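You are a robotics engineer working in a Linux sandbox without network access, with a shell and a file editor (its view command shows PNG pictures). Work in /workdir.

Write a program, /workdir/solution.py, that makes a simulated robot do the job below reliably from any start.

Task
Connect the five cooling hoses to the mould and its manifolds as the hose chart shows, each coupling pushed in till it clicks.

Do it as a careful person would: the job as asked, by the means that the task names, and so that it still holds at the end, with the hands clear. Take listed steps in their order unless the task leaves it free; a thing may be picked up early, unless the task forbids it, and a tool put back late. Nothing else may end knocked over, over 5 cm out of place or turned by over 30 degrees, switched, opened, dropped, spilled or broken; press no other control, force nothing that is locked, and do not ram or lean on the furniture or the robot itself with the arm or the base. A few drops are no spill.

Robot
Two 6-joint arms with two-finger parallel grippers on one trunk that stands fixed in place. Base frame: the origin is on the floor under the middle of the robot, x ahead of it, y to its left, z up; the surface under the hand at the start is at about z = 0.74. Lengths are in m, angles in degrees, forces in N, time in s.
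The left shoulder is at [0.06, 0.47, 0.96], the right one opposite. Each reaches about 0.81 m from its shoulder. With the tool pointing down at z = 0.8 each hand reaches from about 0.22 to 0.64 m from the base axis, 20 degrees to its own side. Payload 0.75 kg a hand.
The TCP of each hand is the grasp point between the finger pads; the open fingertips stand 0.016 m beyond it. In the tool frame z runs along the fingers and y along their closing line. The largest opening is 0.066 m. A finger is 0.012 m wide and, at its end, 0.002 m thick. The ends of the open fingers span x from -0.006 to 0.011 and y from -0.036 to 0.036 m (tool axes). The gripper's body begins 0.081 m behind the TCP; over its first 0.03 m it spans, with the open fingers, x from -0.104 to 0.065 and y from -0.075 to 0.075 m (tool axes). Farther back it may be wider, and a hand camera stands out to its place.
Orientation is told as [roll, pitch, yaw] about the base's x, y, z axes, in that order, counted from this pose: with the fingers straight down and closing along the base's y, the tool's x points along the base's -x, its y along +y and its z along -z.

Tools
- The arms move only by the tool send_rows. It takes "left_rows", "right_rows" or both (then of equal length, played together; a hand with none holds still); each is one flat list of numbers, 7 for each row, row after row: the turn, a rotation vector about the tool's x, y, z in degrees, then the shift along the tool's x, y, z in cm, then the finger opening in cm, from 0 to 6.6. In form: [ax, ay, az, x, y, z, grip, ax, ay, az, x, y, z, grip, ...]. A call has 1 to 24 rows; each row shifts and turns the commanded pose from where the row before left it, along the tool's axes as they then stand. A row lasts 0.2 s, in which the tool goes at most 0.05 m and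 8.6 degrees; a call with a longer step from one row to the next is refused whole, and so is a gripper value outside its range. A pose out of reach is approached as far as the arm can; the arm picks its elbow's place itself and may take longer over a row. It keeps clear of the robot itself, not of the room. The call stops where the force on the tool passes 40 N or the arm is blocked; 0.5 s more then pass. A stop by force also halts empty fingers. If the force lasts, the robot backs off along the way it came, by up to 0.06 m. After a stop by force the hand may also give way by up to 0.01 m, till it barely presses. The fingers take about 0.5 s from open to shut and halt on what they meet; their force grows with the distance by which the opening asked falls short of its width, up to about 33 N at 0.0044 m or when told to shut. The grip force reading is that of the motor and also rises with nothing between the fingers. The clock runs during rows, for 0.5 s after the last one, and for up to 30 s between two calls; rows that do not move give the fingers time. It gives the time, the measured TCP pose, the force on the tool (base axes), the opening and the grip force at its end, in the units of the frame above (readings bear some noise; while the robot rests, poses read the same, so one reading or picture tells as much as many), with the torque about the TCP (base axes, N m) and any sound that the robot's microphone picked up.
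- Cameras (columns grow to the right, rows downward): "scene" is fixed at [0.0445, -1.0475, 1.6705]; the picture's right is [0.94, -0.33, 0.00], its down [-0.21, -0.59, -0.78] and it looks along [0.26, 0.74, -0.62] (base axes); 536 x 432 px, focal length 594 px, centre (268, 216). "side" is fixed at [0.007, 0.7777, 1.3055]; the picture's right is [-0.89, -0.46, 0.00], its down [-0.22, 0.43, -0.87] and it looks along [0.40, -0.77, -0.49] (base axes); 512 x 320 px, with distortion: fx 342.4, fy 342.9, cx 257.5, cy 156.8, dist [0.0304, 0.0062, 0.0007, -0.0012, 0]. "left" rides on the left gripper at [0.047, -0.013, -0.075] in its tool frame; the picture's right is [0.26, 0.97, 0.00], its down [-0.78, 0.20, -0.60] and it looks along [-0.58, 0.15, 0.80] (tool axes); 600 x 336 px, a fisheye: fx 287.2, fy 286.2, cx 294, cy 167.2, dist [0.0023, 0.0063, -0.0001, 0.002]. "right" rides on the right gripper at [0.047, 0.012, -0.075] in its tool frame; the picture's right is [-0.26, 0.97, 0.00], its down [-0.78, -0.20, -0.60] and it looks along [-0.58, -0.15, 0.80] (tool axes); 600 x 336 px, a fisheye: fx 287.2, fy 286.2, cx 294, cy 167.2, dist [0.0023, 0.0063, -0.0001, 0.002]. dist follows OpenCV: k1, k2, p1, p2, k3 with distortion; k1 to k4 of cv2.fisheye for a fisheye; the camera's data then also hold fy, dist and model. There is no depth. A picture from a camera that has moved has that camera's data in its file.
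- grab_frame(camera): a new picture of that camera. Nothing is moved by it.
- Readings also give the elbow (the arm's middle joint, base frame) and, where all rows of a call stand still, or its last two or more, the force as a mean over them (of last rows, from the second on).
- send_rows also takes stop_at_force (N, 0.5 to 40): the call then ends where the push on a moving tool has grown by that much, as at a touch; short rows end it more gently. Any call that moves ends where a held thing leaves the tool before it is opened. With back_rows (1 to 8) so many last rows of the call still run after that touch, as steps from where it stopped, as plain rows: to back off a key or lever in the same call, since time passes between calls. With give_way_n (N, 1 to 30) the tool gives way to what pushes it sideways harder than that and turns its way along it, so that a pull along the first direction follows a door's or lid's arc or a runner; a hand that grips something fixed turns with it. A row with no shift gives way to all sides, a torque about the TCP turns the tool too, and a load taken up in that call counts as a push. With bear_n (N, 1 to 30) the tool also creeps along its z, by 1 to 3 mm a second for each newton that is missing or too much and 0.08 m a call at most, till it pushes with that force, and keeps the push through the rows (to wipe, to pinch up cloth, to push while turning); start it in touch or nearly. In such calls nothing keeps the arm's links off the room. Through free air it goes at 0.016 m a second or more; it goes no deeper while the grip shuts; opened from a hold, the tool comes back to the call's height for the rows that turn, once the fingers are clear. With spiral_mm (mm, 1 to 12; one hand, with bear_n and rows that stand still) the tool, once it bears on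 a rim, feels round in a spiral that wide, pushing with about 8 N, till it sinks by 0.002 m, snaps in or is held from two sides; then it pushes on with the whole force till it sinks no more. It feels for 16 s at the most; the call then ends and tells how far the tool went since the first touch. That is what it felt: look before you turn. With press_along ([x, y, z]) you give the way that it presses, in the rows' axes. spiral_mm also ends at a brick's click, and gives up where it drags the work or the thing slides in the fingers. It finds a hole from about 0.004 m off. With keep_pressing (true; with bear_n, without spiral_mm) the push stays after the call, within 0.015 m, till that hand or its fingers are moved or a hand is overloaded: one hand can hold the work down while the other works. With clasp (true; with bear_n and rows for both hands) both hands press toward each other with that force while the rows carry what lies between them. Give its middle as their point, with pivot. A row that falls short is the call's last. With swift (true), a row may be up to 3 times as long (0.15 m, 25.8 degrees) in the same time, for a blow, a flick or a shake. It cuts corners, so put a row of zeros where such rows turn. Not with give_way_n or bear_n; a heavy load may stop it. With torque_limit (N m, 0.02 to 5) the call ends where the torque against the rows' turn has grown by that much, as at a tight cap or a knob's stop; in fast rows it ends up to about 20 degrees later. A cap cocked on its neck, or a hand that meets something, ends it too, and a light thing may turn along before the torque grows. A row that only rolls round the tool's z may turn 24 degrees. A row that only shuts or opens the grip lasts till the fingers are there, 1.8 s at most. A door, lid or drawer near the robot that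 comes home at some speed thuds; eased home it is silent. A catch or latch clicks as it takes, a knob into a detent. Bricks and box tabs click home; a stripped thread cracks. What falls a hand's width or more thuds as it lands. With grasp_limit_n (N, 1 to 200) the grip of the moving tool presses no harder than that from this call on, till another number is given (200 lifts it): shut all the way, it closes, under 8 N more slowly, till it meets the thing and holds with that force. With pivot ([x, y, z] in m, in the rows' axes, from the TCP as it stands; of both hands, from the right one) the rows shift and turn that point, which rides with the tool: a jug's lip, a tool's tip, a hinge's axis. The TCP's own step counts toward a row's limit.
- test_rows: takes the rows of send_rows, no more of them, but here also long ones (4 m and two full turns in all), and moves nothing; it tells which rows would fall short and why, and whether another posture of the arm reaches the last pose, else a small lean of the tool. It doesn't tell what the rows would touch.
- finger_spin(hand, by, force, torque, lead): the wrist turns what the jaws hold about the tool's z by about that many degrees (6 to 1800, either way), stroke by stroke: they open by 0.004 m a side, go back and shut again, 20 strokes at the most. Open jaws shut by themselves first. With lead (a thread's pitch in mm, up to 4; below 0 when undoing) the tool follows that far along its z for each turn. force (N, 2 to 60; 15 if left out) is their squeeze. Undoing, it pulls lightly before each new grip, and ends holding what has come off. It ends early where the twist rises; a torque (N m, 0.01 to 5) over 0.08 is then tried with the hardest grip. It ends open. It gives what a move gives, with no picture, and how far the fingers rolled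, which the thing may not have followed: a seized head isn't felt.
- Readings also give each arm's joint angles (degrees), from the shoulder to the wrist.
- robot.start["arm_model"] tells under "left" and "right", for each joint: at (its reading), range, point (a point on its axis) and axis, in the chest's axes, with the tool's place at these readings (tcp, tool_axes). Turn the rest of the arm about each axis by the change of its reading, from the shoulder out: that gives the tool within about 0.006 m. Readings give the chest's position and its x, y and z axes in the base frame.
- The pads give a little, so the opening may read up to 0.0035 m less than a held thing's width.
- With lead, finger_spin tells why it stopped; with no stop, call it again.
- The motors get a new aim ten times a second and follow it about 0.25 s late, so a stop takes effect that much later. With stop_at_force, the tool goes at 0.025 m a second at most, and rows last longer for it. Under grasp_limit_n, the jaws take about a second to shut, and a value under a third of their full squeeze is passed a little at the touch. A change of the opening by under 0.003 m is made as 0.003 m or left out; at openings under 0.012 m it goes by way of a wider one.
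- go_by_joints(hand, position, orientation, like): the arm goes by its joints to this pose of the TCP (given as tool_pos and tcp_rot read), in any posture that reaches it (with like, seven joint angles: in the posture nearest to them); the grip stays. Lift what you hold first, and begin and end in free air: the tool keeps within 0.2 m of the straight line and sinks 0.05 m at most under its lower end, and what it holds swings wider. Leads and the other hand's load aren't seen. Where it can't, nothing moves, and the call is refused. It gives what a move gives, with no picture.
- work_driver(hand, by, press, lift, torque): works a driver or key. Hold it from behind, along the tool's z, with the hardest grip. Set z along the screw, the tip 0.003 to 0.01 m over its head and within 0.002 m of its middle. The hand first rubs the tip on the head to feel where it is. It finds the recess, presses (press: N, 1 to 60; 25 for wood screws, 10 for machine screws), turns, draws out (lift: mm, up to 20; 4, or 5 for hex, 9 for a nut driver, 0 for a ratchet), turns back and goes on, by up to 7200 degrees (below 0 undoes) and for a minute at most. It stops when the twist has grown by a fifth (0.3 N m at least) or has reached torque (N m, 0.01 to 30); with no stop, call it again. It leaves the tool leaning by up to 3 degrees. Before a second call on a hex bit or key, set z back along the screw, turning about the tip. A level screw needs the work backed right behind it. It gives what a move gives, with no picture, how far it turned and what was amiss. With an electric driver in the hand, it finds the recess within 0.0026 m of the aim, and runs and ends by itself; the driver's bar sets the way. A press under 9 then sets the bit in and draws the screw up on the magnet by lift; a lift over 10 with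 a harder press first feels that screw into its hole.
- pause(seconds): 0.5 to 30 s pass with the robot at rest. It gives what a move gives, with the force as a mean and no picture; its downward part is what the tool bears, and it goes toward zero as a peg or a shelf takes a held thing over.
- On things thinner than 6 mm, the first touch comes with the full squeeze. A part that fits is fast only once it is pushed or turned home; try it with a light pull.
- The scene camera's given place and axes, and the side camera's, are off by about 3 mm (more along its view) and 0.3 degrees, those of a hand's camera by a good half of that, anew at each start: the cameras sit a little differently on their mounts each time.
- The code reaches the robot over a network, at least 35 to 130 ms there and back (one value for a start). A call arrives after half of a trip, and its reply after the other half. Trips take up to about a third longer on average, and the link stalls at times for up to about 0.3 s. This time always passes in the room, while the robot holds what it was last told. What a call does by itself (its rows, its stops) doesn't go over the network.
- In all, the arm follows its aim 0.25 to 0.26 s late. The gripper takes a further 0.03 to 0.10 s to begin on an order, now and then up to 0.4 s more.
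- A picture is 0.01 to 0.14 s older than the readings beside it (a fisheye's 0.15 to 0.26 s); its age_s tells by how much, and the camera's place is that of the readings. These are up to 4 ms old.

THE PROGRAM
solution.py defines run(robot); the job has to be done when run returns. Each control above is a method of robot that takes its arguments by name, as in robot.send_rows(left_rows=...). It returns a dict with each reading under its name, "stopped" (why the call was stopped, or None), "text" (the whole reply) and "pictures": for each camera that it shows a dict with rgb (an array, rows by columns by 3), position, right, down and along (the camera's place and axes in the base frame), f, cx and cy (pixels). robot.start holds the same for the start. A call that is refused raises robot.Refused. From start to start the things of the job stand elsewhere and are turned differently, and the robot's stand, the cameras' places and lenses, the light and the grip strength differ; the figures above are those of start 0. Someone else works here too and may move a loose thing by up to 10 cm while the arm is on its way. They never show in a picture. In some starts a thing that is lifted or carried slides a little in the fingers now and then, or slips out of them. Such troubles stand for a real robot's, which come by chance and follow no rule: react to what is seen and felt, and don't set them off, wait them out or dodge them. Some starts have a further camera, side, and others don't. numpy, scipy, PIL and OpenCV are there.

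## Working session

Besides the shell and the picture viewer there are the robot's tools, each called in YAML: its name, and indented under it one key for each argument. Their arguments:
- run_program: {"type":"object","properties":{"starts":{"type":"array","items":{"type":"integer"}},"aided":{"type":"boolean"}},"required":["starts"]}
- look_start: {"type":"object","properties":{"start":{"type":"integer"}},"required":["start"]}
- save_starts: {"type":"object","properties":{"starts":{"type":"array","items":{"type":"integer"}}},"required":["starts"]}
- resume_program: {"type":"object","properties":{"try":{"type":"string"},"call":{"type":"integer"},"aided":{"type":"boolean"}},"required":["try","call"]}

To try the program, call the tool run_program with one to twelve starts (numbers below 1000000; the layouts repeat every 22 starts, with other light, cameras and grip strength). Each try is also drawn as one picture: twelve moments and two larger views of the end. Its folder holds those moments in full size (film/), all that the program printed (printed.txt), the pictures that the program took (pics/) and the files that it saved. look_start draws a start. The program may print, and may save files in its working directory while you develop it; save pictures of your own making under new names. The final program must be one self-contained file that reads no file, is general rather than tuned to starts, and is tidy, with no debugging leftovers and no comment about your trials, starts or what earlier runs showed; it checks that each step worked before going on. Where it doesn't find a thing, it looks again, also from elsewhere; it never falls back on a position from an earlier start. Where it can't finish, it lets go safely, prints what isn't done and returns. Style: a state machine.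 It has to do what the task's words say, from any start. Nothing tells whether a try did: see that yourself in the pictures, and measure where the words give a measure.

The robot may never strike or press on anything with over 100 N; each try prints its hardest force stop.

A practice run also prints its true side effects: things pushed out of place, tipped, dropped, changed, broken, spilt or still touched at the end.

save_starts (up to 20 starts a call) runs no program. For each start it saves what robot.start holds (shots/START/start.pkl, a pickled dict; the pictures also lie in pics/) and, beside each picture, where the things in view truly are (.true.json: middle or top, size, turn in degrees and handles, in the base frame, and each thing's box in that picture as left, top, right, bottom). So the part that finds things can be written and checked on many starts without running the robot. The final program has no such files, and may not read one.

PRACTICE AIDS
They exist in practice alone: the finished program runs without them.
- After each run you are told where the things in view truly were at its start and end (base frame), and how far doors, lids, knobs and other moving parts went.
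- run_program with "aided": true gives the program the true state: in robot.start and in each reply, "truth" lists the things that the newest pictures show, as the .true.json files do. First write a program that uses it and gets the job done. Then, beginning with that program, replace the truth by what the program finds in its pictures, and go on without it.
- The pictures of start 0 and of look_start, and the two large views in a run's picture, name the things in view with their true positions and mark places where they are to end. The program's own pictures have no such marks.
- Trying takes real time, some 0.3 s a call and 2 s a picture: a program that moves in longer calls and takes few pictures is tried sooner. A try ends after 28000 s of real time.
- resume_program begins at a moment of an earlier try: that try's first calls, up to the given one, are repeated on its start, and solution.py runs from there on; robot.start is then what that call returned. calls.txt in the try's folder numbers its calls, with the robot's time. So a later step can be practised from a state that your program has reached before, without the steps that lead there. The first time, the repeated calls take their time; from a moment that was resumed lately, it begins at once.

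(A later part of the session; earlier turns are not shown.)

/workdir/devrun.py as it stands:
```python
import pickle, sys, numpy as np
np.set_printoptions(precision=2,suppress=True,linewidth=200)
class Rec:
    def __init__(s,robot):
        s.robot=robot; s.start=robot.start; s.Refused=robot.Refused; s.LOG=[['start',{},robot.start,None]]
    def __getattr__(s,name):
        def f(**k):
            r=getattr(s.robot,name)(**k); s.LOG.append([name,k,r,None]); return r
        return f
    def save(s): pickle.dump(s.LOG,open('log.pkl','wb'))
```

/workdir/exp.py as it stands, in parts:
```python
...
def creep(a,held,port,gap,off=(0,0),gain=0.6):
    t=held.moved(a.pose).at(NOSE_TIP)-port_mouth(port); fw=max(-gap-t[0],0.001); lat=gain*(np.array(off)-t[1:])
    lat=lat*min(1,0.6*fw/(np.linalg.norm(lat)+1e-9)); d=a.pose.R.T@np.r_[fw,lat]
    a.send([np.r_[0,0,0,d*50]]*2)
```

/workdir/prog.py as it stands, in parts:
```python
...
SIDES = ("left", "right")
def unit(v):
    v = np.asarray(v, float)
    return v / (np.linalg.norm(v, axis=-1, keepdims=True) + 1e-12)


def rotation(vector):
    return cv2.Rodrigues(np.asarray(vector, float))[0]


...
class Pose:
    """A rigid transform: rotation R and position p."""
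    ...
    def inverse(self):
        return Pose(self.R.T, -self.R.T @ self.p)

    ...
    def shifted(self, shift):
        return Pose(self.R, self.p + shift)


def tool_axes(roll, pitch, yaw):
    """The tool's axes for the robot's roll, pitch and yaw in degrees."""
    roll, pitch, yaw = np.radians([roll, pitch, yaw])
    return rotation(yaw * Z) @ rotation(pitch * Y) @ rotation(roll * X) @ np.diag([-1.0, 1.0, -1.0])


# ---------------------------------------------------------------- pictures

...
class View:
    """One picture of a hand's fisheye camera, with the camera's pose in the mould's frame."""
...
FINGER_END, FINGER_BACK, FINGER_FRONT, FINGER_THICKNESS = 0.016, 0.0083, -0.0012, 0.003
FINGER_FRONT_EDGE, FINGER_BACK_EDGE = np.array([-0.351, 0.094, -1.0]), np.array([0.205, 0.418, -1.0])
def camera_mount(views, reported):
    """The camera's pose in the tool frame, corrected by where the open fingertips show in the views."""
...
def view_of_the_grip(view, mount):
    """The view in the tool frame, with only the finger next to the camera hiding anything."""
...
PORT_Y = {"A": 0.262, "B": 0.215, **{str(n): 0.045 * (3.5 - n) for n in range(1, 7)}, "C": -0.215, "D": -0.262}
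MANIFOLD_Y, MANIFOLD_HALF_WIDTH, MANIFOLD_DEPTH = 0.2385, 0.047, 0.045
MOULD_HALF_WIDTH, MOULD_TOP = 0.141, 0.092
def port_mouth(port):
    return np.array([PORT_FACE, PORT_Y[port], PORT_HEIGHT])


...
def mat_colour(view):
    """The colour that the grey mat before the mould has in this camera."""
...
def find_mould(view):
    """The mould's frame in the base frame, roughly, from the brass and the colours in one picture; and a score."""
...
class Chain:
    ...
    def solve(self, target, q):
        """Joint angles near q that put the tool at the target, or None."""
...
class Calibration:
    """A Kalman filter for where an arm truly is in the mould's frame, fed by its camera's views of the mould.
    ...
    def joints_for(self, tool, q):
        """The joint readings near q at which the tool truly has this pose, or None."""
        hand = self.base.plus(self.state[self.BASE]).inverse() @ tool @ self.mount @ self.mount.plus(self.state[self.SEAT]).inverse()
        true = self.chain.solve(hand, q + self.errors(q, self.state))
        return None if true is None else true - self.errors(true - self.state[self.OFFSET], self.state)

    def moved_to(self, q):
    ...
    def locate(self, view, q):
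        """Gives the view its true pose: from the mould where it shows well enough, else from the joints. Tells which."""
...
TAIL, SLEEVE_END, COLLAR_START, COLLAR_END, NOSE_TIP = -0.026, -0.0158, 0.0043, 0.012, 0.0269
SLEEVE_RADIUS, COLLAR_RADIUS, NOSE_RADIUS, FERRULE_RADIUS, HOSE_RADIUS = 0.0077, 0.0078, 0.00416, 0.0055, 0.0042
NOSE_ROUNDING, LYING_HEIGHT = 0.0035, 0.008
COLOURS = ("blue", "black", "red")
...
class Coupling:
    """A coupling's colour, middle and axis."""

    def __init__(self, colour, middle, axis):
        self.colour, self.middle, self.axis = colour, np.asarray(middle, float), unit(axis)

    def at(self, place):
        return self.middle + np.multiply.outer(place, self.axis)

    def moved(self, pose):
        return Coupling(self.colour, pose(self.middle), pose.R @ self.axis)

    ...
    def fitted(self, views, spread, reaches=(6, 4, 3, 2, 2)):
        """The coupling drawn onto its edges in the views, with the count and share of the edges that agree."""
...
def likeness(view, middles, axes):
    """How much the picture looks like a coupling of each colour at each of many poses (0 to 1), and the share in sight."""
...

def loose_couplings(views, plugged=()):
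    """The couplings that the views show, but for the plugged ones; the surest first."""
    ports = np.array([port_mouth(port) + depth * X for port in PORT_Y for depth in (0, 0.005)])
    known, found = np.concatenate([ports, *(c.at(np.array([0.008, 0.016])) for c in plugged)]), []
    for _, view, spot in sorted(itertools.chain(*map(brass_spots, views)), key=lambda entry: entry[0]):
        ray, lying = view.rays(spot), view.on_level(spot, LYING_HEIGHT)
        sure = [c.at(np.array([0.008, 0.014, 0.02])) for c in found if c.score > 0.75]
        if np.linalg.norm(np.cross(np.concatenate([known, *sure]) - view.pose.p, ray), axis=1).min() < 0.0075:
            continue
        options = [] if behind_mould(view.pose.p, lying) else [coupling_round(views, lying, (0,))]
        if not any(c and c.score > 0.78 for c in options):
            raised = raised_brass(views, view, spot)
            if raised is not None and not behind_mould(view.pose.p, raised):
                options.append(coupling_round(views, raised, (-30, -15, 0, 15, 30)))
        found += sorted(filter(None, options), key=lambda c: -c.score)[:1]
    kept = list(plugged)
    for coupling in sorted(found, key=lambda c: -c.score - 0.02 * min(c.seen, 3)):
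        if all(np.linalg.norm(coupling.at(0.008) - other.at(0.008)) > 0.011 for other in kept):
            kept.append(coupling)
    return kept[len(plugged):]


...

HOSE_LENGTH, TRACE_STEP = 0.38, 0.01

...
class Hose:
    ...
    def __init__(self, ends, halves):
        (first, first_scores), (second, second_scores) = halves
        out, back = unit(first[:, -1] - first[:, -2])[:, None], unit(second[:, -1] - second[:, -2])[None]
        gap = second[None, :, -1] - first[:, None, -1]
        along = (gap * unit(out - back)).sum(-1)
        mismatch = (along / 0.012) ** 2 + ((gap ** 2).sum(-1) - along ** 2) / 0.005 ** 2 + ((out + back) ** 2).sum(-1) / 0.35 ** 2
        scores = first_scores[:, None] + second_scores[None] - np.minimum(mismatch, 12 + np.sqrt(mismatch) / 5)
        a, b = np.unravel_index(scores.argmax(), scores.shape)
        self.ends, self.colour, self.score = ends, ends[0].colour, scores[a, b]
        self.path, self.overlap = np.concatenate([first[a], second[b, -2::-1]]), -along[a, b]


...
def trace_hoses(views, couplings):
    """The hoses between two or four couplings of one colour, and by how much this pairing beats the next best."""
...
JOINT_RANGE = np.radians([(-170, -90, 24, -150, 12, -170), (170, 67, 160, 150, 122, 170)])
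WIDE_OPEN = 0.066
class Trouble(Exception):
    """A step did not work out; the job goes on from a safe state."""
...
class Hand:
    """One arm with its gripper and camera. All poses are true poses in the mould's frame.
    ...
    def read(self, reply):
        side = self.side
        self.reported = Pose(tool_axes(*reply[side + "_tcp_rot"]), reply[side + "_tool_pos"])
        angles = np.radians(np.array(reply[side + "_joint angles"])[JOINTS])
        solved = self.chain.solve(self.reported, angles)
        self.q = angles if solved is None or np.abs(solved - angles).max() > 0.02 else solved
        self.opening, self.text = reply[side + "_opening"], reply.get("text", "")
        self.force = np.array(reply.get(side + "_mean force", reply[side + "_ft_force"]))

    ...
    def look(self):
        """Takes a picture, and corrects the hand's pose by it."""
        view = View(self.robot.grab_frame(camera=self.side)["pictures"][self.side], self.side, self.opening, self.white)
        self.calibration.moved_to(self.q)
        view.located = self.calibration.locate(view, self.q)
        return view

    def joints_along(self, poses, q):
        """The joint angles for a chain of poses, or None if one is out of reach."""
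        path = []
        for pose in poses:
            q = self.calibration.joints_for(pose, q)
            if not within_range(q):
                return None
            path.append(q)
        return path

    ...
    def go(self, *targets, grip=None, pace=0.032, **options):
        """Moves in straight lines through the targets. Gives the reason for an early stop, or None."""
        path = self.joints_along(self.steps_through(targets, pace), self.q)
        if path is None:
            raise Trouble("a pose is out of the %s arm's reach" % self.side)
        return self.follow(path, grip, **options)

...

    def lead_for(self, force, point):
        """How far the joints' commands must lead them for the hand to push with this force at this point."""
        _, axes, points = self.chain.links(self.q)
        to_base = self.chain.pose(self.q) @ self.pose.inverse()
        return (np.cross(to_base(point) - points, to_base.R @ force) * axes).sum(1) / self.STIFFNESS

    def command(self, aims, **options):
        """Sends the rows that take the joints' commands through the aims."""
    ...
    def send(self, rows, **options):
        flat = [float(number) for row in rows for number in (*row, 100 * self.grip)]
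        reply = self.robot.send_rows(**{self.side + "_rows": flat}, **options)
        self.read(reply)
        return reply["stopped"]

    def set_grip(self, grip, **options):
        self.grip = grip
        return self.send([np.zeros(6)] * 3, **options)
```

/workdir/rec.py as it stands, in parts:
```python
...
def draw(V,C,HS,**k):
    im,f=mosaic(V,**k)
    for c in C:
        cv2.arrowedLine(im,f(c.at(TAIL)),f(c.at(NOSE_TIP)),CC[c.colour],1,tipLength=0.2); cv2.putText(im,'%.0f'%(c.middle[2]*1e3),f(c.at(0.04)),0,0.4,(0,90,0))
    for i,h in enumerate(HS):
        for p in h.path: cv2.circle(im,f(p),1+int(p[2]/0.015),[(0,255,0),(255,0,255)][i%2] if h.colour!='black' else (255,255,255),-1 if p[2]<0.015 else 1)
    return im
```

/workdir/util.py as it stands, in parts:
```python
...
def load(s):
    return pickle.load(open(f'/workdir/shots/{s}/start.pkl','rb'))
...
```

View /workdir/tmp/a.png

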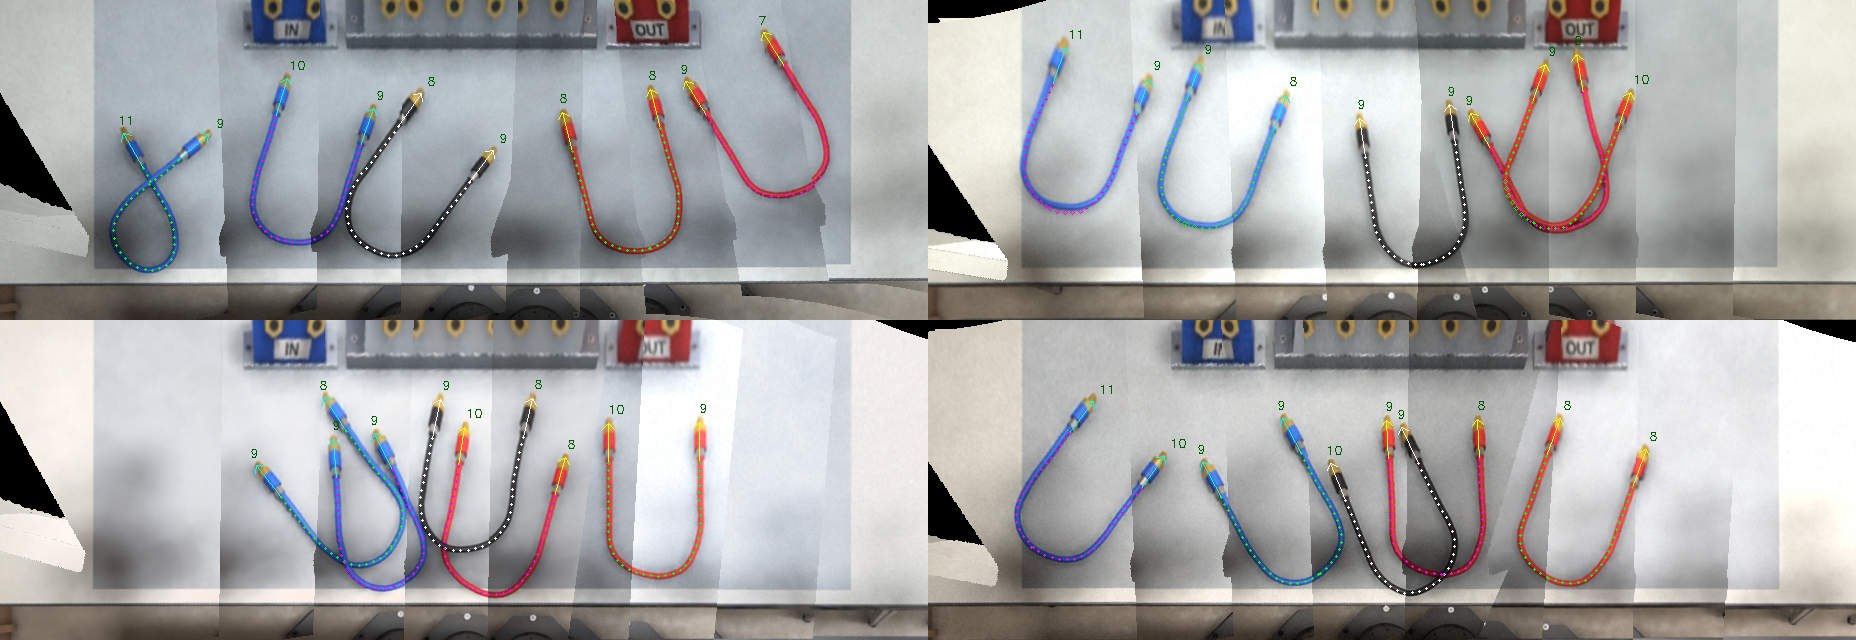

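```bash
cd /workdir; python3 - <<'E'
s=open('src/f_hose.py').read()
s=s.replace("HOSE_LENGTH, TRACE_STEP = 0.38, 0.01","HOSE_LENGTH = 0.371\nTRACE_STEP = HOSE_LENGTH / 36")
s=s.replace('''        self.path, self.overlap = np.concatenate([first[a], second[b, -2::-1]]), -along[a, b]
''','''        self.path = np.concatenate([first[a], second[b, -2::-1]])

    def path_from(self, end):
        return self.path if end is self.ends[0] else self.path[::-1]

    def mate_of(self, end):
        return self.ends[end is self.ends[0]]
''')
open('src/f_hose.py','w').write(s)

s=open('src/e_coupling.py').read()
s=s.replace('''NOSE_ROUNDING, LYING_HEIGHT = 0.0035, 0.008''','''NOSE_ROUNDING, LYING_HEIGHT, HOME_DEPTH = 0.0035, 0.008, 0.015''')
s=s.replace('''    def __init__(self, colour, middle, axis):
        self.colour, self.middle, self.axis = colour, np.asarray(middle, float), unit(axis)
''','''    def __init__(self, colour, middle, axis, port=None):
        self.colour, self.middle, self.axis, self.port = colour, np.asarray(middle, float), unit(axis), port
''')
s=s.replace('''def loose_couplings(views''','''def coupling_in(port, colour, depth=HOME_DEPTH):
    return Coupling(colour, port_mouth(port) + (depth - NOSE_TIP) * X, X, port)


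def loose_couplings(views''')
open('src/e_coupling.py','w').write(s)

s=open('src/g_hand.py').read()
s=s.replace('''        self.opening, self.text = reply[side + "_opening"], reply.get("text", "")
''','''        self.opening, self.heard = reply[side + "_opening"], str(reply.get("heard") or "")
        self.text = reply.get("text", "")  #DBG
''')
s=s.replace('''    def joints_along(self''','''    def ease_of(self, pose):
        """How far, in degrees, the joints stay from their limits at this pose; below zero it is out of reach."""
        place = self.calibration.base.inverse() @ pose
        toward = place.p - self.chain.points[0]
        swing = -math.atan2(toward[1], toward[0])
        turn = swing + math.atan2(-place.R[1, 0], -place.R[0, 0])
        q = self.calibration.joints_for(pose, np.array([swing, 0.5, 1.3, 0, 1.2, turn]))
        return -1.0 if q is None else math.degrees(min((q - JOINT_RANGE[0]).min(), (JOINT_RANGE[1] - q).min()))

    def joints_along(self''')
s=s.replace('''    def lead_for(self''','''    def creep(self, point, goal, way):
        """Takes a point that rides with the hand on to the goal along the way, steering it only gently."""
        gap = goal - point
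        forward = max(gap @ way, 0.001)
        aside = 0.6 * (gap - (gap @ way) * way)
        shift = forward * way + aside * min(1.0, 0.6 * forward / (np.linalg.norm(aside) + 1e-9))
        count = max(2, math.ceil(forward / 0.005))
        before, play = self.q, self.play
        aim = self.chain.solve(self.chain.pose(before + self.SAG + play) @ Pose(np.eye(3), self.pose.R.T @ shift), before)
        stopped = self.send([np.r_[0, 0, 0, 100 * self.pose.R.T @ shift / count]] * count)
        self.play = np.zeros(6) if stopped or aim is None else aim - self.SAG - self.q
        return stopped

    def lead_for(self''')
open('src/g_hand.py','w').write(s)
E
cat > src/h_plan.py <<'E'
# ---------------------------------------------------------------- choosing the next move

CHART = {"blue": (("A", "1"), ("B", "3")), "black": (("2", "5"),), "red": (("4", "C"), ("6", "D"))}
PORT_COLOUR = {port: colour for colour, pairs in CHART.items() for pair in pairs for port in pair}
PARTNER = {a: b for pairs in CHART.values() for pair in pairs for a, b in (pair, pair[::-1])}
PINCH = np.array([0.0035, 0, 0.0115])


def frame_along(axis):
    across = unit(np.cross(Z, axis))
    return np.array([axis, across, np.cross(axis, across)]).T


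class Grip:
    """A way to take a coupling: how far the tool leans back and aside (degrees), where it pinches, how wide it opens."""

    def __init__(self, lean=25, roll=0, place=-0.006, opening=0.034):
        self.lean, self.roll, self.place, self.opening = lean, roll, place, opening

    def pose(self, coupling):
        R = frame_along(coupling.axis) @ rotation(math.radians(self.roll) * X) @ tool_axes(0, -self.lean, 0)
        return Pose(R, coupling.at(self.place) - 0.001 * Z - R @ PINCH)

    def held(self, colour):
        coupling = Coupling(colour, np.zeros(3), X)
        return coupling.moved(self.pose(coupling).inverse())


def presenting(held, tip, roll):
    """The tool's pose that points the held coupling into the mould, with its tip at this place."""
    across = unit(Y - (Y @ held.axis) * held.axis)
    R = rotation(math.radians(roll) * X) @ np.array([held.axis, across, np.cross(held.axis, across)])
    return Pose(R, tip - R @ held.at(NOSE_TIP))


def finely(path, count=3):
    marks = np.linspace(0, len(path) - 1, count * (len(path) - 1) + 1)
    return np.stack([np.interp(marks, np.arange(len(path)), column) for column in path.T], 1)


def beads(points, radius):
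    return np.c_[points, np.full(len(points), radius)]


def coupling_beads(coupling):
    return np.concatenate([beads(coupling.at(np.arange(-0.012, 0.01, 0.004)), SLEEVE_RADIUS),
                           beads(coupling.at(np.array([-0.024, -0.02, -0.016, 0.014, 0.018, 0.022])), FERRULE_RADIUS)])


def hindrance(grip, coupling, others):
    """How much other things, given as beads, are in the way of the grip; 1 or more may well spoil it."""
    others = others[np.linalg.norm(others[:, :2] - coupling.middle[:2], axis=1) < 0.09]
    if not len(others):
        return 0.0
    x, y, z = grip.pose(coupling).inverse()(others[:, :3]).T
    radius, behind = others[:, 3], np.maximum(FINGER_END - z, 0)
    beyond = np.maximum(z - FINGER_END, 0)
    off = np.maximum(np.maximum(FINGER_FRONT + 0.47 * -behind - x, x - FINGER_BACK - FINGER_BACK_EDGE[0] * behind), 0)
    past_tip = np.maximum(np.abs(y) - grip.opening / 2 - FINGER_THICKNESS, 0)
    past_side = np.maximum(past_tip - 0.35 * behind, 0)
    caught = np.clip((radius + 0.003 - np.sqrt(off ** 2 + past_tip ** 2 + beyond ** 2)) / 0.005, 0, 1.5)
    pushed = np.clip((radius + 0.001 - np.sqrt(off ** 2 + past_side ** 2 + beyond ** 2)) / 0.012, 0, 2)
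    return float(caught.max() + (pushed * np.where(radius > HOSE_RADIUS, 1.0, 0.3)).max())


def meets_mould(pose, opening):
    """Whether the fingers or the gripper's body would touch the mould or a manifold."""
    points = [(x, side * (opening / 2 + FINGER_THICKNESS + 0.42 * behind), FINGER_END - behind) for side in (1, -1)
              for behind in (0, 0.03, 0.06, 0.09) for x in (FINGER_FRONT - 0.36 * behind, FINGER_BACK + 0.21 * behind)]
    points += [(x, y, -0.081) for x in (-0.104, 0.065) for y in (-0.075, 0, 0.075)]
    x, y, z = pose(np.array(points)).T
    return bool(np.any((np.abs(y) < MANIFOLD_Y + MANIFOLD_HALF_WIDTH + 0.004) & (z < MOULD_TOP + 0.005) & (x > -0.003)))


def hose_between(a, b):
    """Roughly the curve of a hose whose ends are these couplings."""
    share = np.linspace(0, 1, 37)[:, None]
    for handle in np.arange(0.03, 0.3, 0.01):
        points = a.at(TAIL), a.at(TAIL - handle), b.at(TAIL - handle), b.at(TAIL)
        path = sum(weight * share ** k * (1 - share) ** (3 - k) * points[k] for k, weight in enumerate((1, 3, 3, 1)))
        if np.linalg.norm(np.diff(path, axis=0), axis=1).sum() > HOSE_LENGTH:
            break
    return finely(path)


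def covering(path, coupling):
    """How much a hose along this path would be in the way of the coupling, from 0 to 1."""
    nearest = np.linalg.norm(path[:, None, :2] - coupling.at(np.array([-0.02, -0.006, 0.008]))[:, :2], axis=-1).min()
    return float(np.clip((0.036 - nearest) / 0.022, 0, 1))


class Planner:
    """Chooses which loose coupling goes to which port next, by which hand and with which grip."""

    def __init__(self, hands):
        self.hands, self.rolls = hands, {}

    def roll_at(self, hand, port, lean):
        """The least roll with which the hand reaches the port well, or None."""
        key = hand.side, port, lean
        if key not in self.rolls:
            held, sign = Grip(lean).held("blue"), -1 if hand.side == "left" else 1
            eases = [(hand.ease_of(presenting(held, port_mouth(port) + 0.02 * X, sign * roll)), sign * roll) for roll in (0, 8, 16, 24, 30)]
            good = [roll for ease, roll in eases if ease > 22]
            self.rolls[key] = good[0] if good else max(eases)[1] if max(eases)[0] > 10 else None
        return self.rolls[key]

    def strain(self, hand, port):
        """A cost for pushing far to the side of the shoulder, where the arm is soft."""
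        lever = abs(hand.calibration.base.inverse()(port_mouth(port))[1] - hand.chain.points[0][1])
        return np.inf if lever > 0.53 else max(0.0, lever - 0.38) * 6

    def grips(self, hand, coupling, others, leans=(25, 33)):
        """For each lean that the hand can reach, the best grip and its cost."""
        found, sign = [], -1 if hand.side == "left" else 1
        for lean in leans:
            for roll in (0, 8 * sign):
                plain = Grip(lean, roll).pose(coupling)
                ease = min(hand.ease_of(plain), hand.ease_of(plain.shifted(0.07 * Z)))
                if ease > 6:
                    options = [Grip(lean, roll, place, opening) for place in (-0.006, -0.010, -0.002) for opening in (0.034, 0.028, 0.0235)]
                    found += [(hindrance(grip, coupling, others) + 20 * (0.034 - grip.opening) + 15 * abs(grip.place + 0.006) +
                               0.02 * abs(lean - 25) + 0.02 * abs(roll) + 0.02 * max(0, 15 - ease), grip)
                              for grip in options if not meets_mould(grip.pose(coupling), grip.opening)]
                    break
        return sorted(found, key=lambda entry: entry[0])

    def moves(self, hoses, clicked, setbacks):
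        """Every possible next move, cheapest first: its cost with that of the best way on, hose, end, port, hand and grip."""
        loose = [(hose, end) for hose in hoses for end in hose.ends if end.port is None]
        direct = {}
        for k, (hose, end) in enumerate(loose):
            others = np.concatenate([coupling_beads(c) for h in hoses for c in h.ends if c is not end] +
                                    [beads(finely(h.path if h is not hose else h.path_from(end)[4:]), HOSE_RADIUS) for h in hoses])
            ports = [port for port, colour in PORT_COLOUR.items() if colour == end.colour and port not in clicked]
            for hand in self.hands:
                usable = [port for port in ports if self.strain(hand, port) < np.inf]
                for cost, grip in self.grips(hand, end, others) if usable else ():
                    for port in usable:
                        total = 1.5 * cost + self.strain(hand, port) + setbacks(end, hand)
                        if self.roll_at(hand, port, grip.lean) is not None and total < direct.get((k, port), (np.inf,))[0]:
                            direct[k, port] = total, hand, grip
        covers = {}

        def step_cost(placed, k, port):
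            hose, end = loose[k]
            mate = hose.mate_of(end)
            other = mate.port or next((p for j, p in placed if loose[j][1] is mate), None)
            taken = {*clicked, *(p for _, p in placed)}
            if port in taken or PORT_COLOUR[port] != end.colour or (PARTNER[port] != other if other else PARTNER[port] in taken):
                return None
            if (k, port, other) not in covers:
                path = hose_between(coupling_in(port, end.colour), coupling_in(other, end.colour) if other else mate)
                covers[k, port, other] = [covering(path[:60] if c is mate else path, c) * (c is not end) for _, c in loose]
            done = {j for j, _ in placed}
            cost = 1.2 * sum(cover for j, cover in enumerate(covers[k, port, other]) if j not in done)
            cost += 6 * np.linalg.norm(port_mouth(port) - end.middle) ** 2
            if not other:
                cost += 0.6 * ((PORT_Y[port] > PORT_Y[PARTNER[port]]) != (hose.path_from(end)[9, 1] > hose.path_from(mate)[9, 1]))
                cost += 10 * max(0.0, np.linalg.norm(coupling_in(port, end.colour).at(TAIL) - mate.at(TAIL)) - 0.27)
            if placed:
                return cost + (0.3 * min(direct[k, port][0], 1.5) if (k, port) in direct else 2.0)
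            return cost + direct[k, port][0] if (k, port) in direct else None

        plans = [(0.0, ())]
        for _ in loose:
            longer = {}
            for total, placed in plans:
                for k, port in itertools.product(set(range(len(loose))) - {j for j, _ in placed}, PORT_Y):
                    cost = step_cost(placed, k, port)
                    if cost is not None:
                        plan = placed + ((k, port),)
                        key = plan[0], frozenset(plan)
                        longer[key] = min(longer.get(key, (np.inf,)), (total + cost, plan))
            plans = sorted(longer.values())[:600]
        firsts = {}
        for total, plan in plans:
            firsts.setdefault(plan[0], total)
        if plans: note("plan %.2f" % plans[0][0], " ".join("%s(%.0f,%.0f)>%s" % (loose[k][1].colour[:3], *loose[k][1].middle[:2] * 1e3, p) for k, p in plans[0][1]))  #DBG
        return [(total, *loose[k], port, *direct[k, port][1:]) for (k, port), total in firsts.items()]
E
cat > src/i_job.py <<'E'
# ---------------------------------------------------------------- the job

HELD = np.diag([0.003, 0.0005, 0.003, 0.06, 0.02, 0.06]) ** 2
TRAVEL_HEIGHT, CARRY_HEIGHT = 0.14, 0.082
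STATIONS = np.arange(-0.5, 0.56, 0.105)


class Job:
    """The state machine: each state is a method that gives the next one."""

    def __init__(self, robot):
        self.robot = robot
        self.hands = [Hand(robot, side) for side in SIDES]
        self.planner = Planner(self.hands)
        self.clicked, self.hoses, self.setbacks = set(), [], []
        self.hand = self.held = self.target = None

    def run(self):
        state = self.find_the_mould
        while state:
            note("--", state.__name__)  #DBG
            try:
                state = state()
            except (Trouble, self.robot.Refused) as trouble:
                print("Setback:", trouble)
                state = self.recover

    # Moving about

    def beside(self, hand):
        return self.hands[hand is self.hands[0]]

    def station(self, hand, y):
        return Pose(tool_axes(0, 6, 0), [max(-0.3, hand.calibration.base(0.225 * X)[0]), y, 0.2])

    def travel(self, hand, target, **options):
        """Goes to the target over everything on the table, after the other hand has made room."""
        self.make_room(hand, target.p[1])
        corners = [pose.shifted(max(0.0, TRAVEL_HEIGHT - pose.p[2]) * Z) for pose in (hand.pose, target)]
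        self.move(hand, *corners, target, pace=0.045, **options)

    def make_room(self, hand, y):
        other = self.beside(hand)
        outward = 1 if other.side == "left" else -1
        if (other.pose.p[1] - y) * outward < 0.34:
            self.move(other, self.station(other, y + 0.4 * outward), pace=0.045)

    def move(self, hand, *targets, **options):
        stopped = hand.go(*targets, **options)
        if stopped:
            raise Trouble("the %s hand was stopped: %s" % (hand.side, stopped))

    # States

    def find_the_mould(self):
        for hand in self.hands:
            view = View(self.robot.start["pictures"][hand.side], hand.side, hand.opening)
            mount = camera_mount([view], hand.reported.inverse() @ view.reported)
            hand.calibration = Calibration(hand.chain, find_mould(view)[0], mount, 0.015)
            hand.calibration.moved_to(hand.q)
            located = hand.calibration.locate(view, hand.q)
            hand.white = mat_colour(view)
            note(hand.side, located, view.agree)  #DBG
        return self.survey

    def survey(self):
        spans = [np.r_[hose.path[:, 1], [PORT_Y[port] for port, colour in PORT_COLOUR.items() if colour == hose.colour]]
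                 for hose in self.hoses]
        middle = self.hands[0].calibration.base(np.array([0.3, 0, 1]))[1]
        views = []
        for hand in sorted(self.hands, key=lambda hand: abs(hand.pose.p[1] - middle)):
            stations = [y for y in STATIONS if (y > middle) == (hand.side == "left")]
            for y in sorted(stations, key=lambda y: abs(y - middle), reverse=bool(views)):
                self.travel(hand, self.station(hand, y), grip=WIDE_OPEN)
                views.append(hand.look())
        plugged = [coupling_in(port, PORT_COLOUR[port]) for port in self.clicked]
        loose = loose_couplings(views, plugged)
        note("loose", " ".join("%s(%.0f,%.0f,%.0f|%.0f|%.2f)" % (c.colour[:3], *c.middle * 1e3, math.degrees(math.atan2(c.axis[1], c.axis[0])), c.score) for c in loose))  #DBG
        self.hoses = []
        for colour, pairs in CHART.items():
            ends = ([c for c in plugged if c.colour == colour] + [c for c in loose if c.colour == colour])[:2 * len(pairs)]
            if len(ends) == 2 * len(pairs):
                hoses, margin = trace_hoses(views, ends)
                note("  ", colour, "%.1f" % margin, ["%.1f" % hose.score for hose in hoses])  #DBG
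                self.hoses += hoses
        snapshot(self, views, loose + plugged)  #DBG
        for end in loose:
            if end.middle[2] < 0.0125:
                end.middle[2], end.axis = LYING_HEIGHT, unit(end.axis * (1, 1, 0))
        return self.choose if len(self.clicked) < len(PORT_Y) else self.finish

    def choose(self):
        def setbacks(end, hand):
            return sum(0.5 + 0.5 * (side == hand.side) for place, side in self.setbacks if np.linalg.norm(place - end.middle) < 0.02)

        moves = self.planner.moves(self.hoses, self.clicked, setbacks)
        if not moves:
            return self.finish
        _, self.hose, self.target, self.port, self.hand, self.grip = moves[0]
        note("move", self.hand.side, self.target.colour, self.target.middle * 1e3, self.port, vars(self.grip))  #DBG
        return self.pick

    def pick(self):
        hand, grip, coupling = self.hand, self.grip, self.target
        self.make_room(hand, PORT_Y[self.port])
        self.travel(hand, grip.pose(coupling).shifted(0.06 * Z), grip=grip.opening)
        for height in (0.024, None):
            view = hand.look()
            lying = coupling.middle[2] < 0.0125
            seen = coupling.fitted([view], np.diag([0.003, 0.003, 0.0008 if lying else 0.002, 0.08, 0.08, 0.03 if lying else 0.06]) ** 2, (9, 6, 4, 3, 2))
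            score = likeness(view, seen.middle[None], seen.axis[None])[0][COLOURS.index(seen.colour), 0]
            note("  seen", (seen.middle - coupling.middle) * 1e3, seen.agree, "%.2f %.2f" % (seen.share, score), view.agree)  #DBG
            if score < 0.55 or seen.agree < 12:
                raise Trouble("the coupling is no longer where it lay")
            coupling = seen
            if lying:
                coupling.middle[2], coupling.axis = LYING_HEIGHT, unit(coupling.axis * (1, 1, 0))
            if height:
                self.move(hand, grip.pose(coupling).shifted(height * Z), pace=0.02)
        goal = grip.pose(coupling)
        for height in (0.012, 0.004, 0.0):
            hand.creep(hand.pose(PINCH), goal(PINCH) + height * Z, -Z)
            note("  down", (hand.pose(PINCH) - goal(PINCH)) * 1e3, hand.force)  #DBG
        hand.set_grip(0)
        note("  shut", hand.opening, (hand.pose(PINCH) - goal(PINCH)) * 1e3)  #DBG
        if not 0.0115 < hand.opening < 0.0175:
            raise Trouble("the fingers did not close on one coupling")
        held = coupling.moved(hand.pose.inverse())
        self.held = Coupling(held.colour, held.middle * (1, 0, 1), held.axis * (1, 0, 1))
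        return self.carry

    def measure_held(self):
        hand = self.hand
        view = hand.look()
        seen = self.held.fitted([view_of_the_grip(view, hand.calibration.mount)], HELD)
        note("  held", seen.middle * 1e3, seen.axis, seen.agree, "%.2f" % seen.share, "mould", view.agree)  #DBG
        self.held = seen

    def carry(self):
        hand, mouth = self.hand, port_mouth(self.port)
        self.roll = self.planner.roll_at(hand, self.port, self.grip.lean)
        start = hand.pose
        nose = self.held.moved(start).at(NOSE_TIP)
        lifted = start.shifted((CARRY_HEIGHT - nose[2]) * Z + min(0.0, -0.03 - nose[0]) * X * (abs(nose[1]) < 0.32))
        clear = lifted.shifted(min(0.0, -0.04 - self.held.moved(lifted).at(NOSE_TIP)[0]) * X)
        above = presenting(self.held, np.array([mouth[0] - 0.04, mouth[1], CARRY_HEIGHT]), self.roll)
        self.move(hand, lifted, clear, above, presenting(self.held, mouth - 0.038 * X, self.roll), pace=0.025)
        return self.aim

    def tip_offset(self):
        return self.hand.pose(self.held.at(NOSE_TIP)) - port_mouth(self.port)

    def aim(self):
        hand, mouth = self.hand, port_mouth(self.port)
        self.measure_held()
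        self.move(hand, presenting(self.held, mouth - 0.022 * X, self.roll), pace=0.01)
        note("  tip", self.tip_offset() * 1e3, hand.pose.R @ self.held.axis)  #DBG
        for gap in (0.016, 0.011, 0.007, 0.004, 0.0015, 0.0, -0.001):
            hand.creep(mouth + self.tip_offset(), mouth - gap * X, X)
            if gap in (0.016, 0.007):
                self.measure_held()
            note("  tip", self.tip_offset() * 1e3)  #DBG
        return self.push

    def press(self, force, play):
        """Leads the joints so that the hand pushes the coupling with this force.

        The arm is soft across its length and must not be led too far, so a hard push also leans away from the shoulder.
        """
        hand, mouth = self.hand, port_mouth(self.port)
        away = -Y if hand.side == "left" else Y
        for aside in np.arange(0, 0.8, 0.025):
            aim = hand.q + play + hand.lead_for(force * (X + aside * away), mouth)
            if np.linalg.norm(hand.chain.pose(aim + hand.SAG).p - hand.chain.pose(hand.q).p) < 0.068:
                break
        stopped = hand.command([aim])
        note("  press %.0f/%.1f" % (force, force * aside), self.tip_offset() * 1e3, hand.force, hand.heard, stopped or "")  #DBG
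        return stopped

    def push(self):
        hand = self.hand
        play, clicked = np.clip(hand.play, -hand.PLAY, hand.PLAY), False
        for force in (3, 6, 10, 14, 18, 21, 24, 27, 30, 33):
            stopped = self.press(force, play)
            clicked = "snap" in hand.heard or "click" in hand.heard
            tip = self.tip_offset()
            if clicked or stopped or np.linalg.norm(tip[1:]) > 0.004 or force >= 10 and tip[0] < 0.002:
                break
        self.press(force / 2, play)
        self.press(0, 0 * play)
        if not clicked:
            self.move(hand, hand.pose.shifted(-0.03 * X), pace=0.01)
            self.tries = getattr(self, "tries", 0) + 1
            if self.tries % 3 == 0:
                raise Trouble("the coupling did not click")
            self.move(hand, presenting(self.held, port_mouth(self.port) - 0.038 * X, self.roll), pace=0.02)
            return self.aim
        self.press(-6, -play)
        self.press(0, 0 * play)
        self.clicked.add(self.port)
        return self.release

    def release(self):
        hand = self.hand
        hand.set_grip(0.028)
        self.held = None
        self.move(hand, hand.pose.shifted(0.04 * Z - 0.01 * X), pace=0.02)
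        return self.survey

    def recover(self):
        hand = self.hand
        self.setbacks.append((self.target.middle, hand.side))
        if self.held:
            now = self.held.moved(hand.pose)
            back = hand.pose.shifted((-0.11 - now.middle[0]) * X)
            hand.go(back, back.shifted((0.014 - now.middle[2]) * Z), pace=0.02)
        hand.set_grip(0.028)
        self.held = None
        hand.go(hand.pose.shifted(0.05 * Z))
        return self.survey if len(self.setbacks) < 6 else self.finish

    def finish(self):
        missing = [port for port in PORT_Y if port not in self.clicked]
        print("Not connected: " + ", ".join(missing) if missing else "All five hoses are connected.")


def run(robot):
    Job(robot).run()
E
cat > build.py <<'E'
import glob,re
def build():
    s='\n\n'.join(open(f).read().rstrip('\n')+'\n' for f in sorted(glob.glob('/workdir/src/*.py')))
    open('/workdir/prog.py','w').write(s+'\n\nnote=snapshot=lambda *a,**k:None\n')
    open('/workdir/final.py','w').write(''.join(l for l in s.splitlines(True) if not l.rstrip().endswith('#DBG')))
if __name__=='__main__': build()
E
cat > harness.py <<'E'
import sys,time,pickle,traceback,os,shutil; sys.path.insert(0,'/workdir')
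import numpy as np, cv2
import prog
from devrun import Rec
import rec
np.set_printoptions(precision=1,suppress=True,linewidth=200)
def run(robot,prepare=None):
    R=Rec(robot); f=open('notes.txt','w'); n=[0]
    def note(*a):
        print('[%d]'%(len(R.LOG)-1),*[np.array2string(x,precision=3) if isinstance(x,np.ndarray) and np.abs(x).max()<=1 and abs(np.linalg.norm(x)-1)<1e-6 else x for x in a],file=f); f.flush()
    def snapshot(job,views,C):
        n[0]+=1; im=rec.draw(views,C,job.hoses,S=760); cv2.putText(im,'%d call %d'%(n[0],len(R.LOG)-1),(5,15),0,0.5,(0,255,0))
        cv2.imwrite('survey%02d.png'%n[0],im[...,::-1])
        pickle.dump(dict(views=[(v.rgb,v.side,v.opening,v.focal,v.centre,v.dist,v.pose.R,v.pose.p,[h.white for h in job.hands if h.side==v.side][0]) for v in views],clicked=set(job.clicked),
            hoses=[(h.colour,h.path,[(c.middle,c.axis,c.port) for c in h.ends]) for h in job.hoses]),open('survey%02d.pkl'%n[0],'wb'))
    prog.note,prog.snapshot=note,snapshot
    def pr(*a): note('PRINT',*a); print('[%d]'%(len(R.LOG)-1),*a)
    prog.print=pr
    t=time.time()
    try:
        job=prog.Job(R)
        if prepare: prepare(job)
        job.run()
    except Exception: note(traceback.format_exc()); print(traceback.format_exc()[-600:])
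    finally: R.save(); print('real %.0f s'%(time.time()-t))
E
cat > solution.py <<'E'
import sys; sys.path.insert(0,'/workdir')
from harness import run
E
python3 build.py; cat > t2.py <<'E'
from rec import *
import prog,time
prog.note=print
class R: pass
r=R(); r.start=pickle.load(open('runs/012_start15/log.pkl','rb'))[0][2]; r.Refused=KeyError
job=Job(r); job.find_the_mould()
for h in job.hands:
    print(h.side,[(p,job.planner.roll_at(h,p,25),round(job.planner.strain(h,p),2)) for p in PORT_Y])
    for port in '34':
      print([round(h.ease_of(presenting(Grip().held('blue'),port_mouth(port),ro))) for ro in (-30,-15,0,15,30)])
V=[v for v in views('runs/012_start15/log.pkl') if v.r['t']>0]; C=loose_couplings(V)
HS=sum([trace_hoses(V,[c for c in C if c.colour==col])[0] for col in COLOURS],[])
t=time.time(); m=job.planner.moves(HS,set(),lambda e,h:0); print(time.time()-t)
for x in m[:8]: print(round(x[0],2),x[2].colour,x[2].middle,x[3],x[4].side,vars(x[5]))
E
python3 t2.py
```

```text
left True 205
right True 155
left [('A', 0, 0.0), ('B', 0, 0.0), ('1', 0, 0.0), ('2', 0, 0.0), ('3', -8, 0.0), ('4', -16, np.float64(0.26)), ('5', -24, np.float64(0.53)), ('6', None, np.float64(0.8)), ('C', None, inf), ('D', None, inf)]
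[-1, 17, 20, 11, -5]
[3, 20, 12, -3, -1]
right [('A', None, inf), ('B', None, inf), ('1', None, inf), ('2', None, inf), ('3', None, inf), ('4', 24, np.float64(0.85)), ('5', 16, np.float64(0.58)), ('6', 8, np.float64(0.31)), ('C', 0, 0.0), ('D', 0, 0.0)]
[-1, -1, -1, -2, 9]
[-1, -1, -4, 11, 8]
plan 2.40 bla(-70,46)>2 red(-103,-180)>D red(-147,-116)>C red(-107,12)>4 blu(-113,115)>3 blu(-65,178)>1 blu(-152,266)>A blu(-125,180)>B bla(-69,-75)>5 red(-102,-300)>6
1.4760117530822754
2.4 black [-0.07  0.05  0.01] 2 left {'lean': 25, 'roll': 0, 'place': -0.006, 'opening': 0.034}
2.4 red [-0.1  -0.18  0.01] D right {'lean': 25, 'roll': 0, 'place': -0.006, 'opening': 0.034}
2.58 red [-0.11  0.01  0.01] 4 left {'lean': 25, 'roll': 0, 'place': -0.006, 'opening': 0.034}
2.62 red [-0.1  -0.3   0.01] D right {'lean': 25, 'roll': 0, 'place': -0.006, 'opening': 0.034}
2.79 red [-0.15 -0.12  0.01] C right {'lean': 25, 'roll': 0, 'place': -0.006, 'opening': 0.034}
2.83 blue [-0.12  0.18  0.01] B left {'lean': 25, 'roll': 0, 'place': -0.006, 'opening': 0.034}
2.96 black [-0.07 -0.07  0.01] 5 right {'lean': 25, 'roll': 0, 'place': -0.006, 'opening': 0.034}
3.12 blue [-0.15  0.27  0.01] A left {'lean': 25, 'roll': 0, 'place': -0.006, 'opening': 0.034}
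```

run_program:
  starts: [0,9]

```text
start 0: the program ran to its end; ended at 767 s after 616 calls; force stops 1, the hardest at 40 N; side effects: none; picture: runs/013_start0/film.png
truly, at the start (base frame, m): blue hose middle [0.402, 0.433, 0.745]; blue coupling middle [0.528, 0.422, 0.748], turned -123.0 degrees; blue coupling middle [0.463, 0.322, 0.748], turned -123.0 degrees; blue hose middle [0.323, 0.094, 0.745]; blue coupling middle [0.439, 0.144, 0.748], turned -95.0 degrees; blue coupling middle [0.428, 0.025, 0.748], turned -95.0 degrees; black hose middle [0.297, 0.005, 0.748]; black coupling middle [0.414, 0.054, 0.748], turned -93.0 degrees; black coupling middle [0.404, -0.058, 0.748], turned -93.0 degrees; red hose middle [0.319, -0.171, 0.745]; red coupling middle [0.437, -0.126, 0.748], turned -97.0 degrees; red coupling middle [0.421, -0.245, 0.748], turned -97.0 degrees; red hose middle [0.372, -0.422, 0.745]; red coupling middle [0.474, -0.347, 0.748], turned -82.0 degrees; red coupling middle [0.49, -0.466, 0.748], turned -82.0 degrees
truly, at the end (base frame, m): blue hose middle [0.442, 0.153, 0.775]; blue coupling middle [0.511, 0.261, 0.79], turned -87.0 degrees; blue coupling middle [0.512, 0.113, 0.79], turned -90.0 degrees; blue hose middle [0.41, 0.118, 0.769]; blue coupling middle [0.513, 0.215, 0.79], turned -89.0 degrees; blue coupling middle [0.513, 0.023, 0.79], turned -90.0 degrees; black hose middle [0.404, 0.0, 0.774]; black coupling middle [0.513, 0.068, 0.79], turned -90.0 degrees; black coupling middle [0.513, -0.067, 0.79], turned -90.0 degrees; red hose middle [0.407, -0.118, 0.783]; red coupling middle [0.513, -0.023, 0.79], turned -90.0 degrees; red coupling middle [0.513, -0.215, 0.79], turned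 -90.0 degrees; red hose middle [0.372, -0.422, 0.745]; red coupling middle [0.474, -0.347, 0.748], turned -82.0 degrees; red coupling middle [0.49, -0.466, 0.748], turned -82.0 degrees
[221] Setback: the coupling did not click
[616] Not connected: 6, D
real 551 s

start 9: the program ran to its end; ended at 891 s after 731 calls; force stops 9, the hardest at 42 N; side effects: none; picture: runs/013_start9/film.png
truly, at the start (base frame, m): blue hose middle [0.358, 0.441, 0.745]; blue coupling middle [0.484, 0.457, 0.748], turned -111.0 degrees; blue coupling middle [0.44, 0.345, 0.748], turned -111.0 degrees; blue hose middle [0.313, 0.255, 0.745]; blue coupling middle [0.431, 0.3, 0.748], turned -97.0 degrees; blue coupling middle [0.415, 0.181, 0.748], turned -97.0 degrees; black hose middle [0.327, 0.05, 0.745]; black coupling middle [0.432, 0.12, 0.748], turned -85.0 degrees; black coupling middle [0.443, 0.0, 0.748], turned -85.0 degrees; red hose middle [0.349, -0.083, 0.745]; red coupling middle [0.471, -0.05, 0.748], turned -103.0 degrees; red coupling middle [0.443, -0.167, 0.748], turned -103.0 degrees; red hose middle [0.359, -0.332, 0.745]; red coupling middle [0.477, -0.288, 0.748], turned -98.0 degrees; red coupling middle [0.46, -0.407, 0.748], turned -98.0 degrees
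truly, at the end (base frame, m): blue hose middle [0.349, 0.315, 0.772]; blue coupling middle [0.435, 0.252, 0.754], turned 90.0 degrees; blue coupling middle [0.445, 0.268, 0.748], turned 49.0 degrees; blue hose middle [0.429, 0.209, 0.779]; blue coupling middle [0.511, 0.264, 0.79], turned -88.0 degrees; blue coupling middle [0.512, 0.073, 0.79], turned -92.0 degrees; black hose middle [0.374, 0.081, 0.756]; black coupling middle [0.513, 0.118, 0.789], turned -91.0 degrees; black coupling middle [0.435, -0.029, 0.748], turned -116.0 degrees; red hose middle [0.385, -0.123, 0.76]; red coupling middle [0.475, -0.048, 0.748], turned -83.0 degrees; red coupling middle [0.513, -0.165, 0.79], turned -90.0 degrees; red hose middle [0.359, -0.332, 0.745]; red coupling middle [0.477, -0.288, 0.748], turned -98.0 degrees; red coupling middle [0.46, -0.407, 0.748], turned -98.0 degrees
[216] Setback: the coupling did not click
[438] Setback: the coupling did not click
[538] Setback: the coupling did not click
[643] Setback: the coupling did not click
[725] Setback: the coupling did not click
[729] Setback: the left hand was stopped: stopped in row 3 (left hand): the force on the tool passed its limit at 42 N (the readings are from after the stop); the commanded pose is now the measured one
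[731] Not connected: A, 1, 4, 5, 6, D
real 686 s
```

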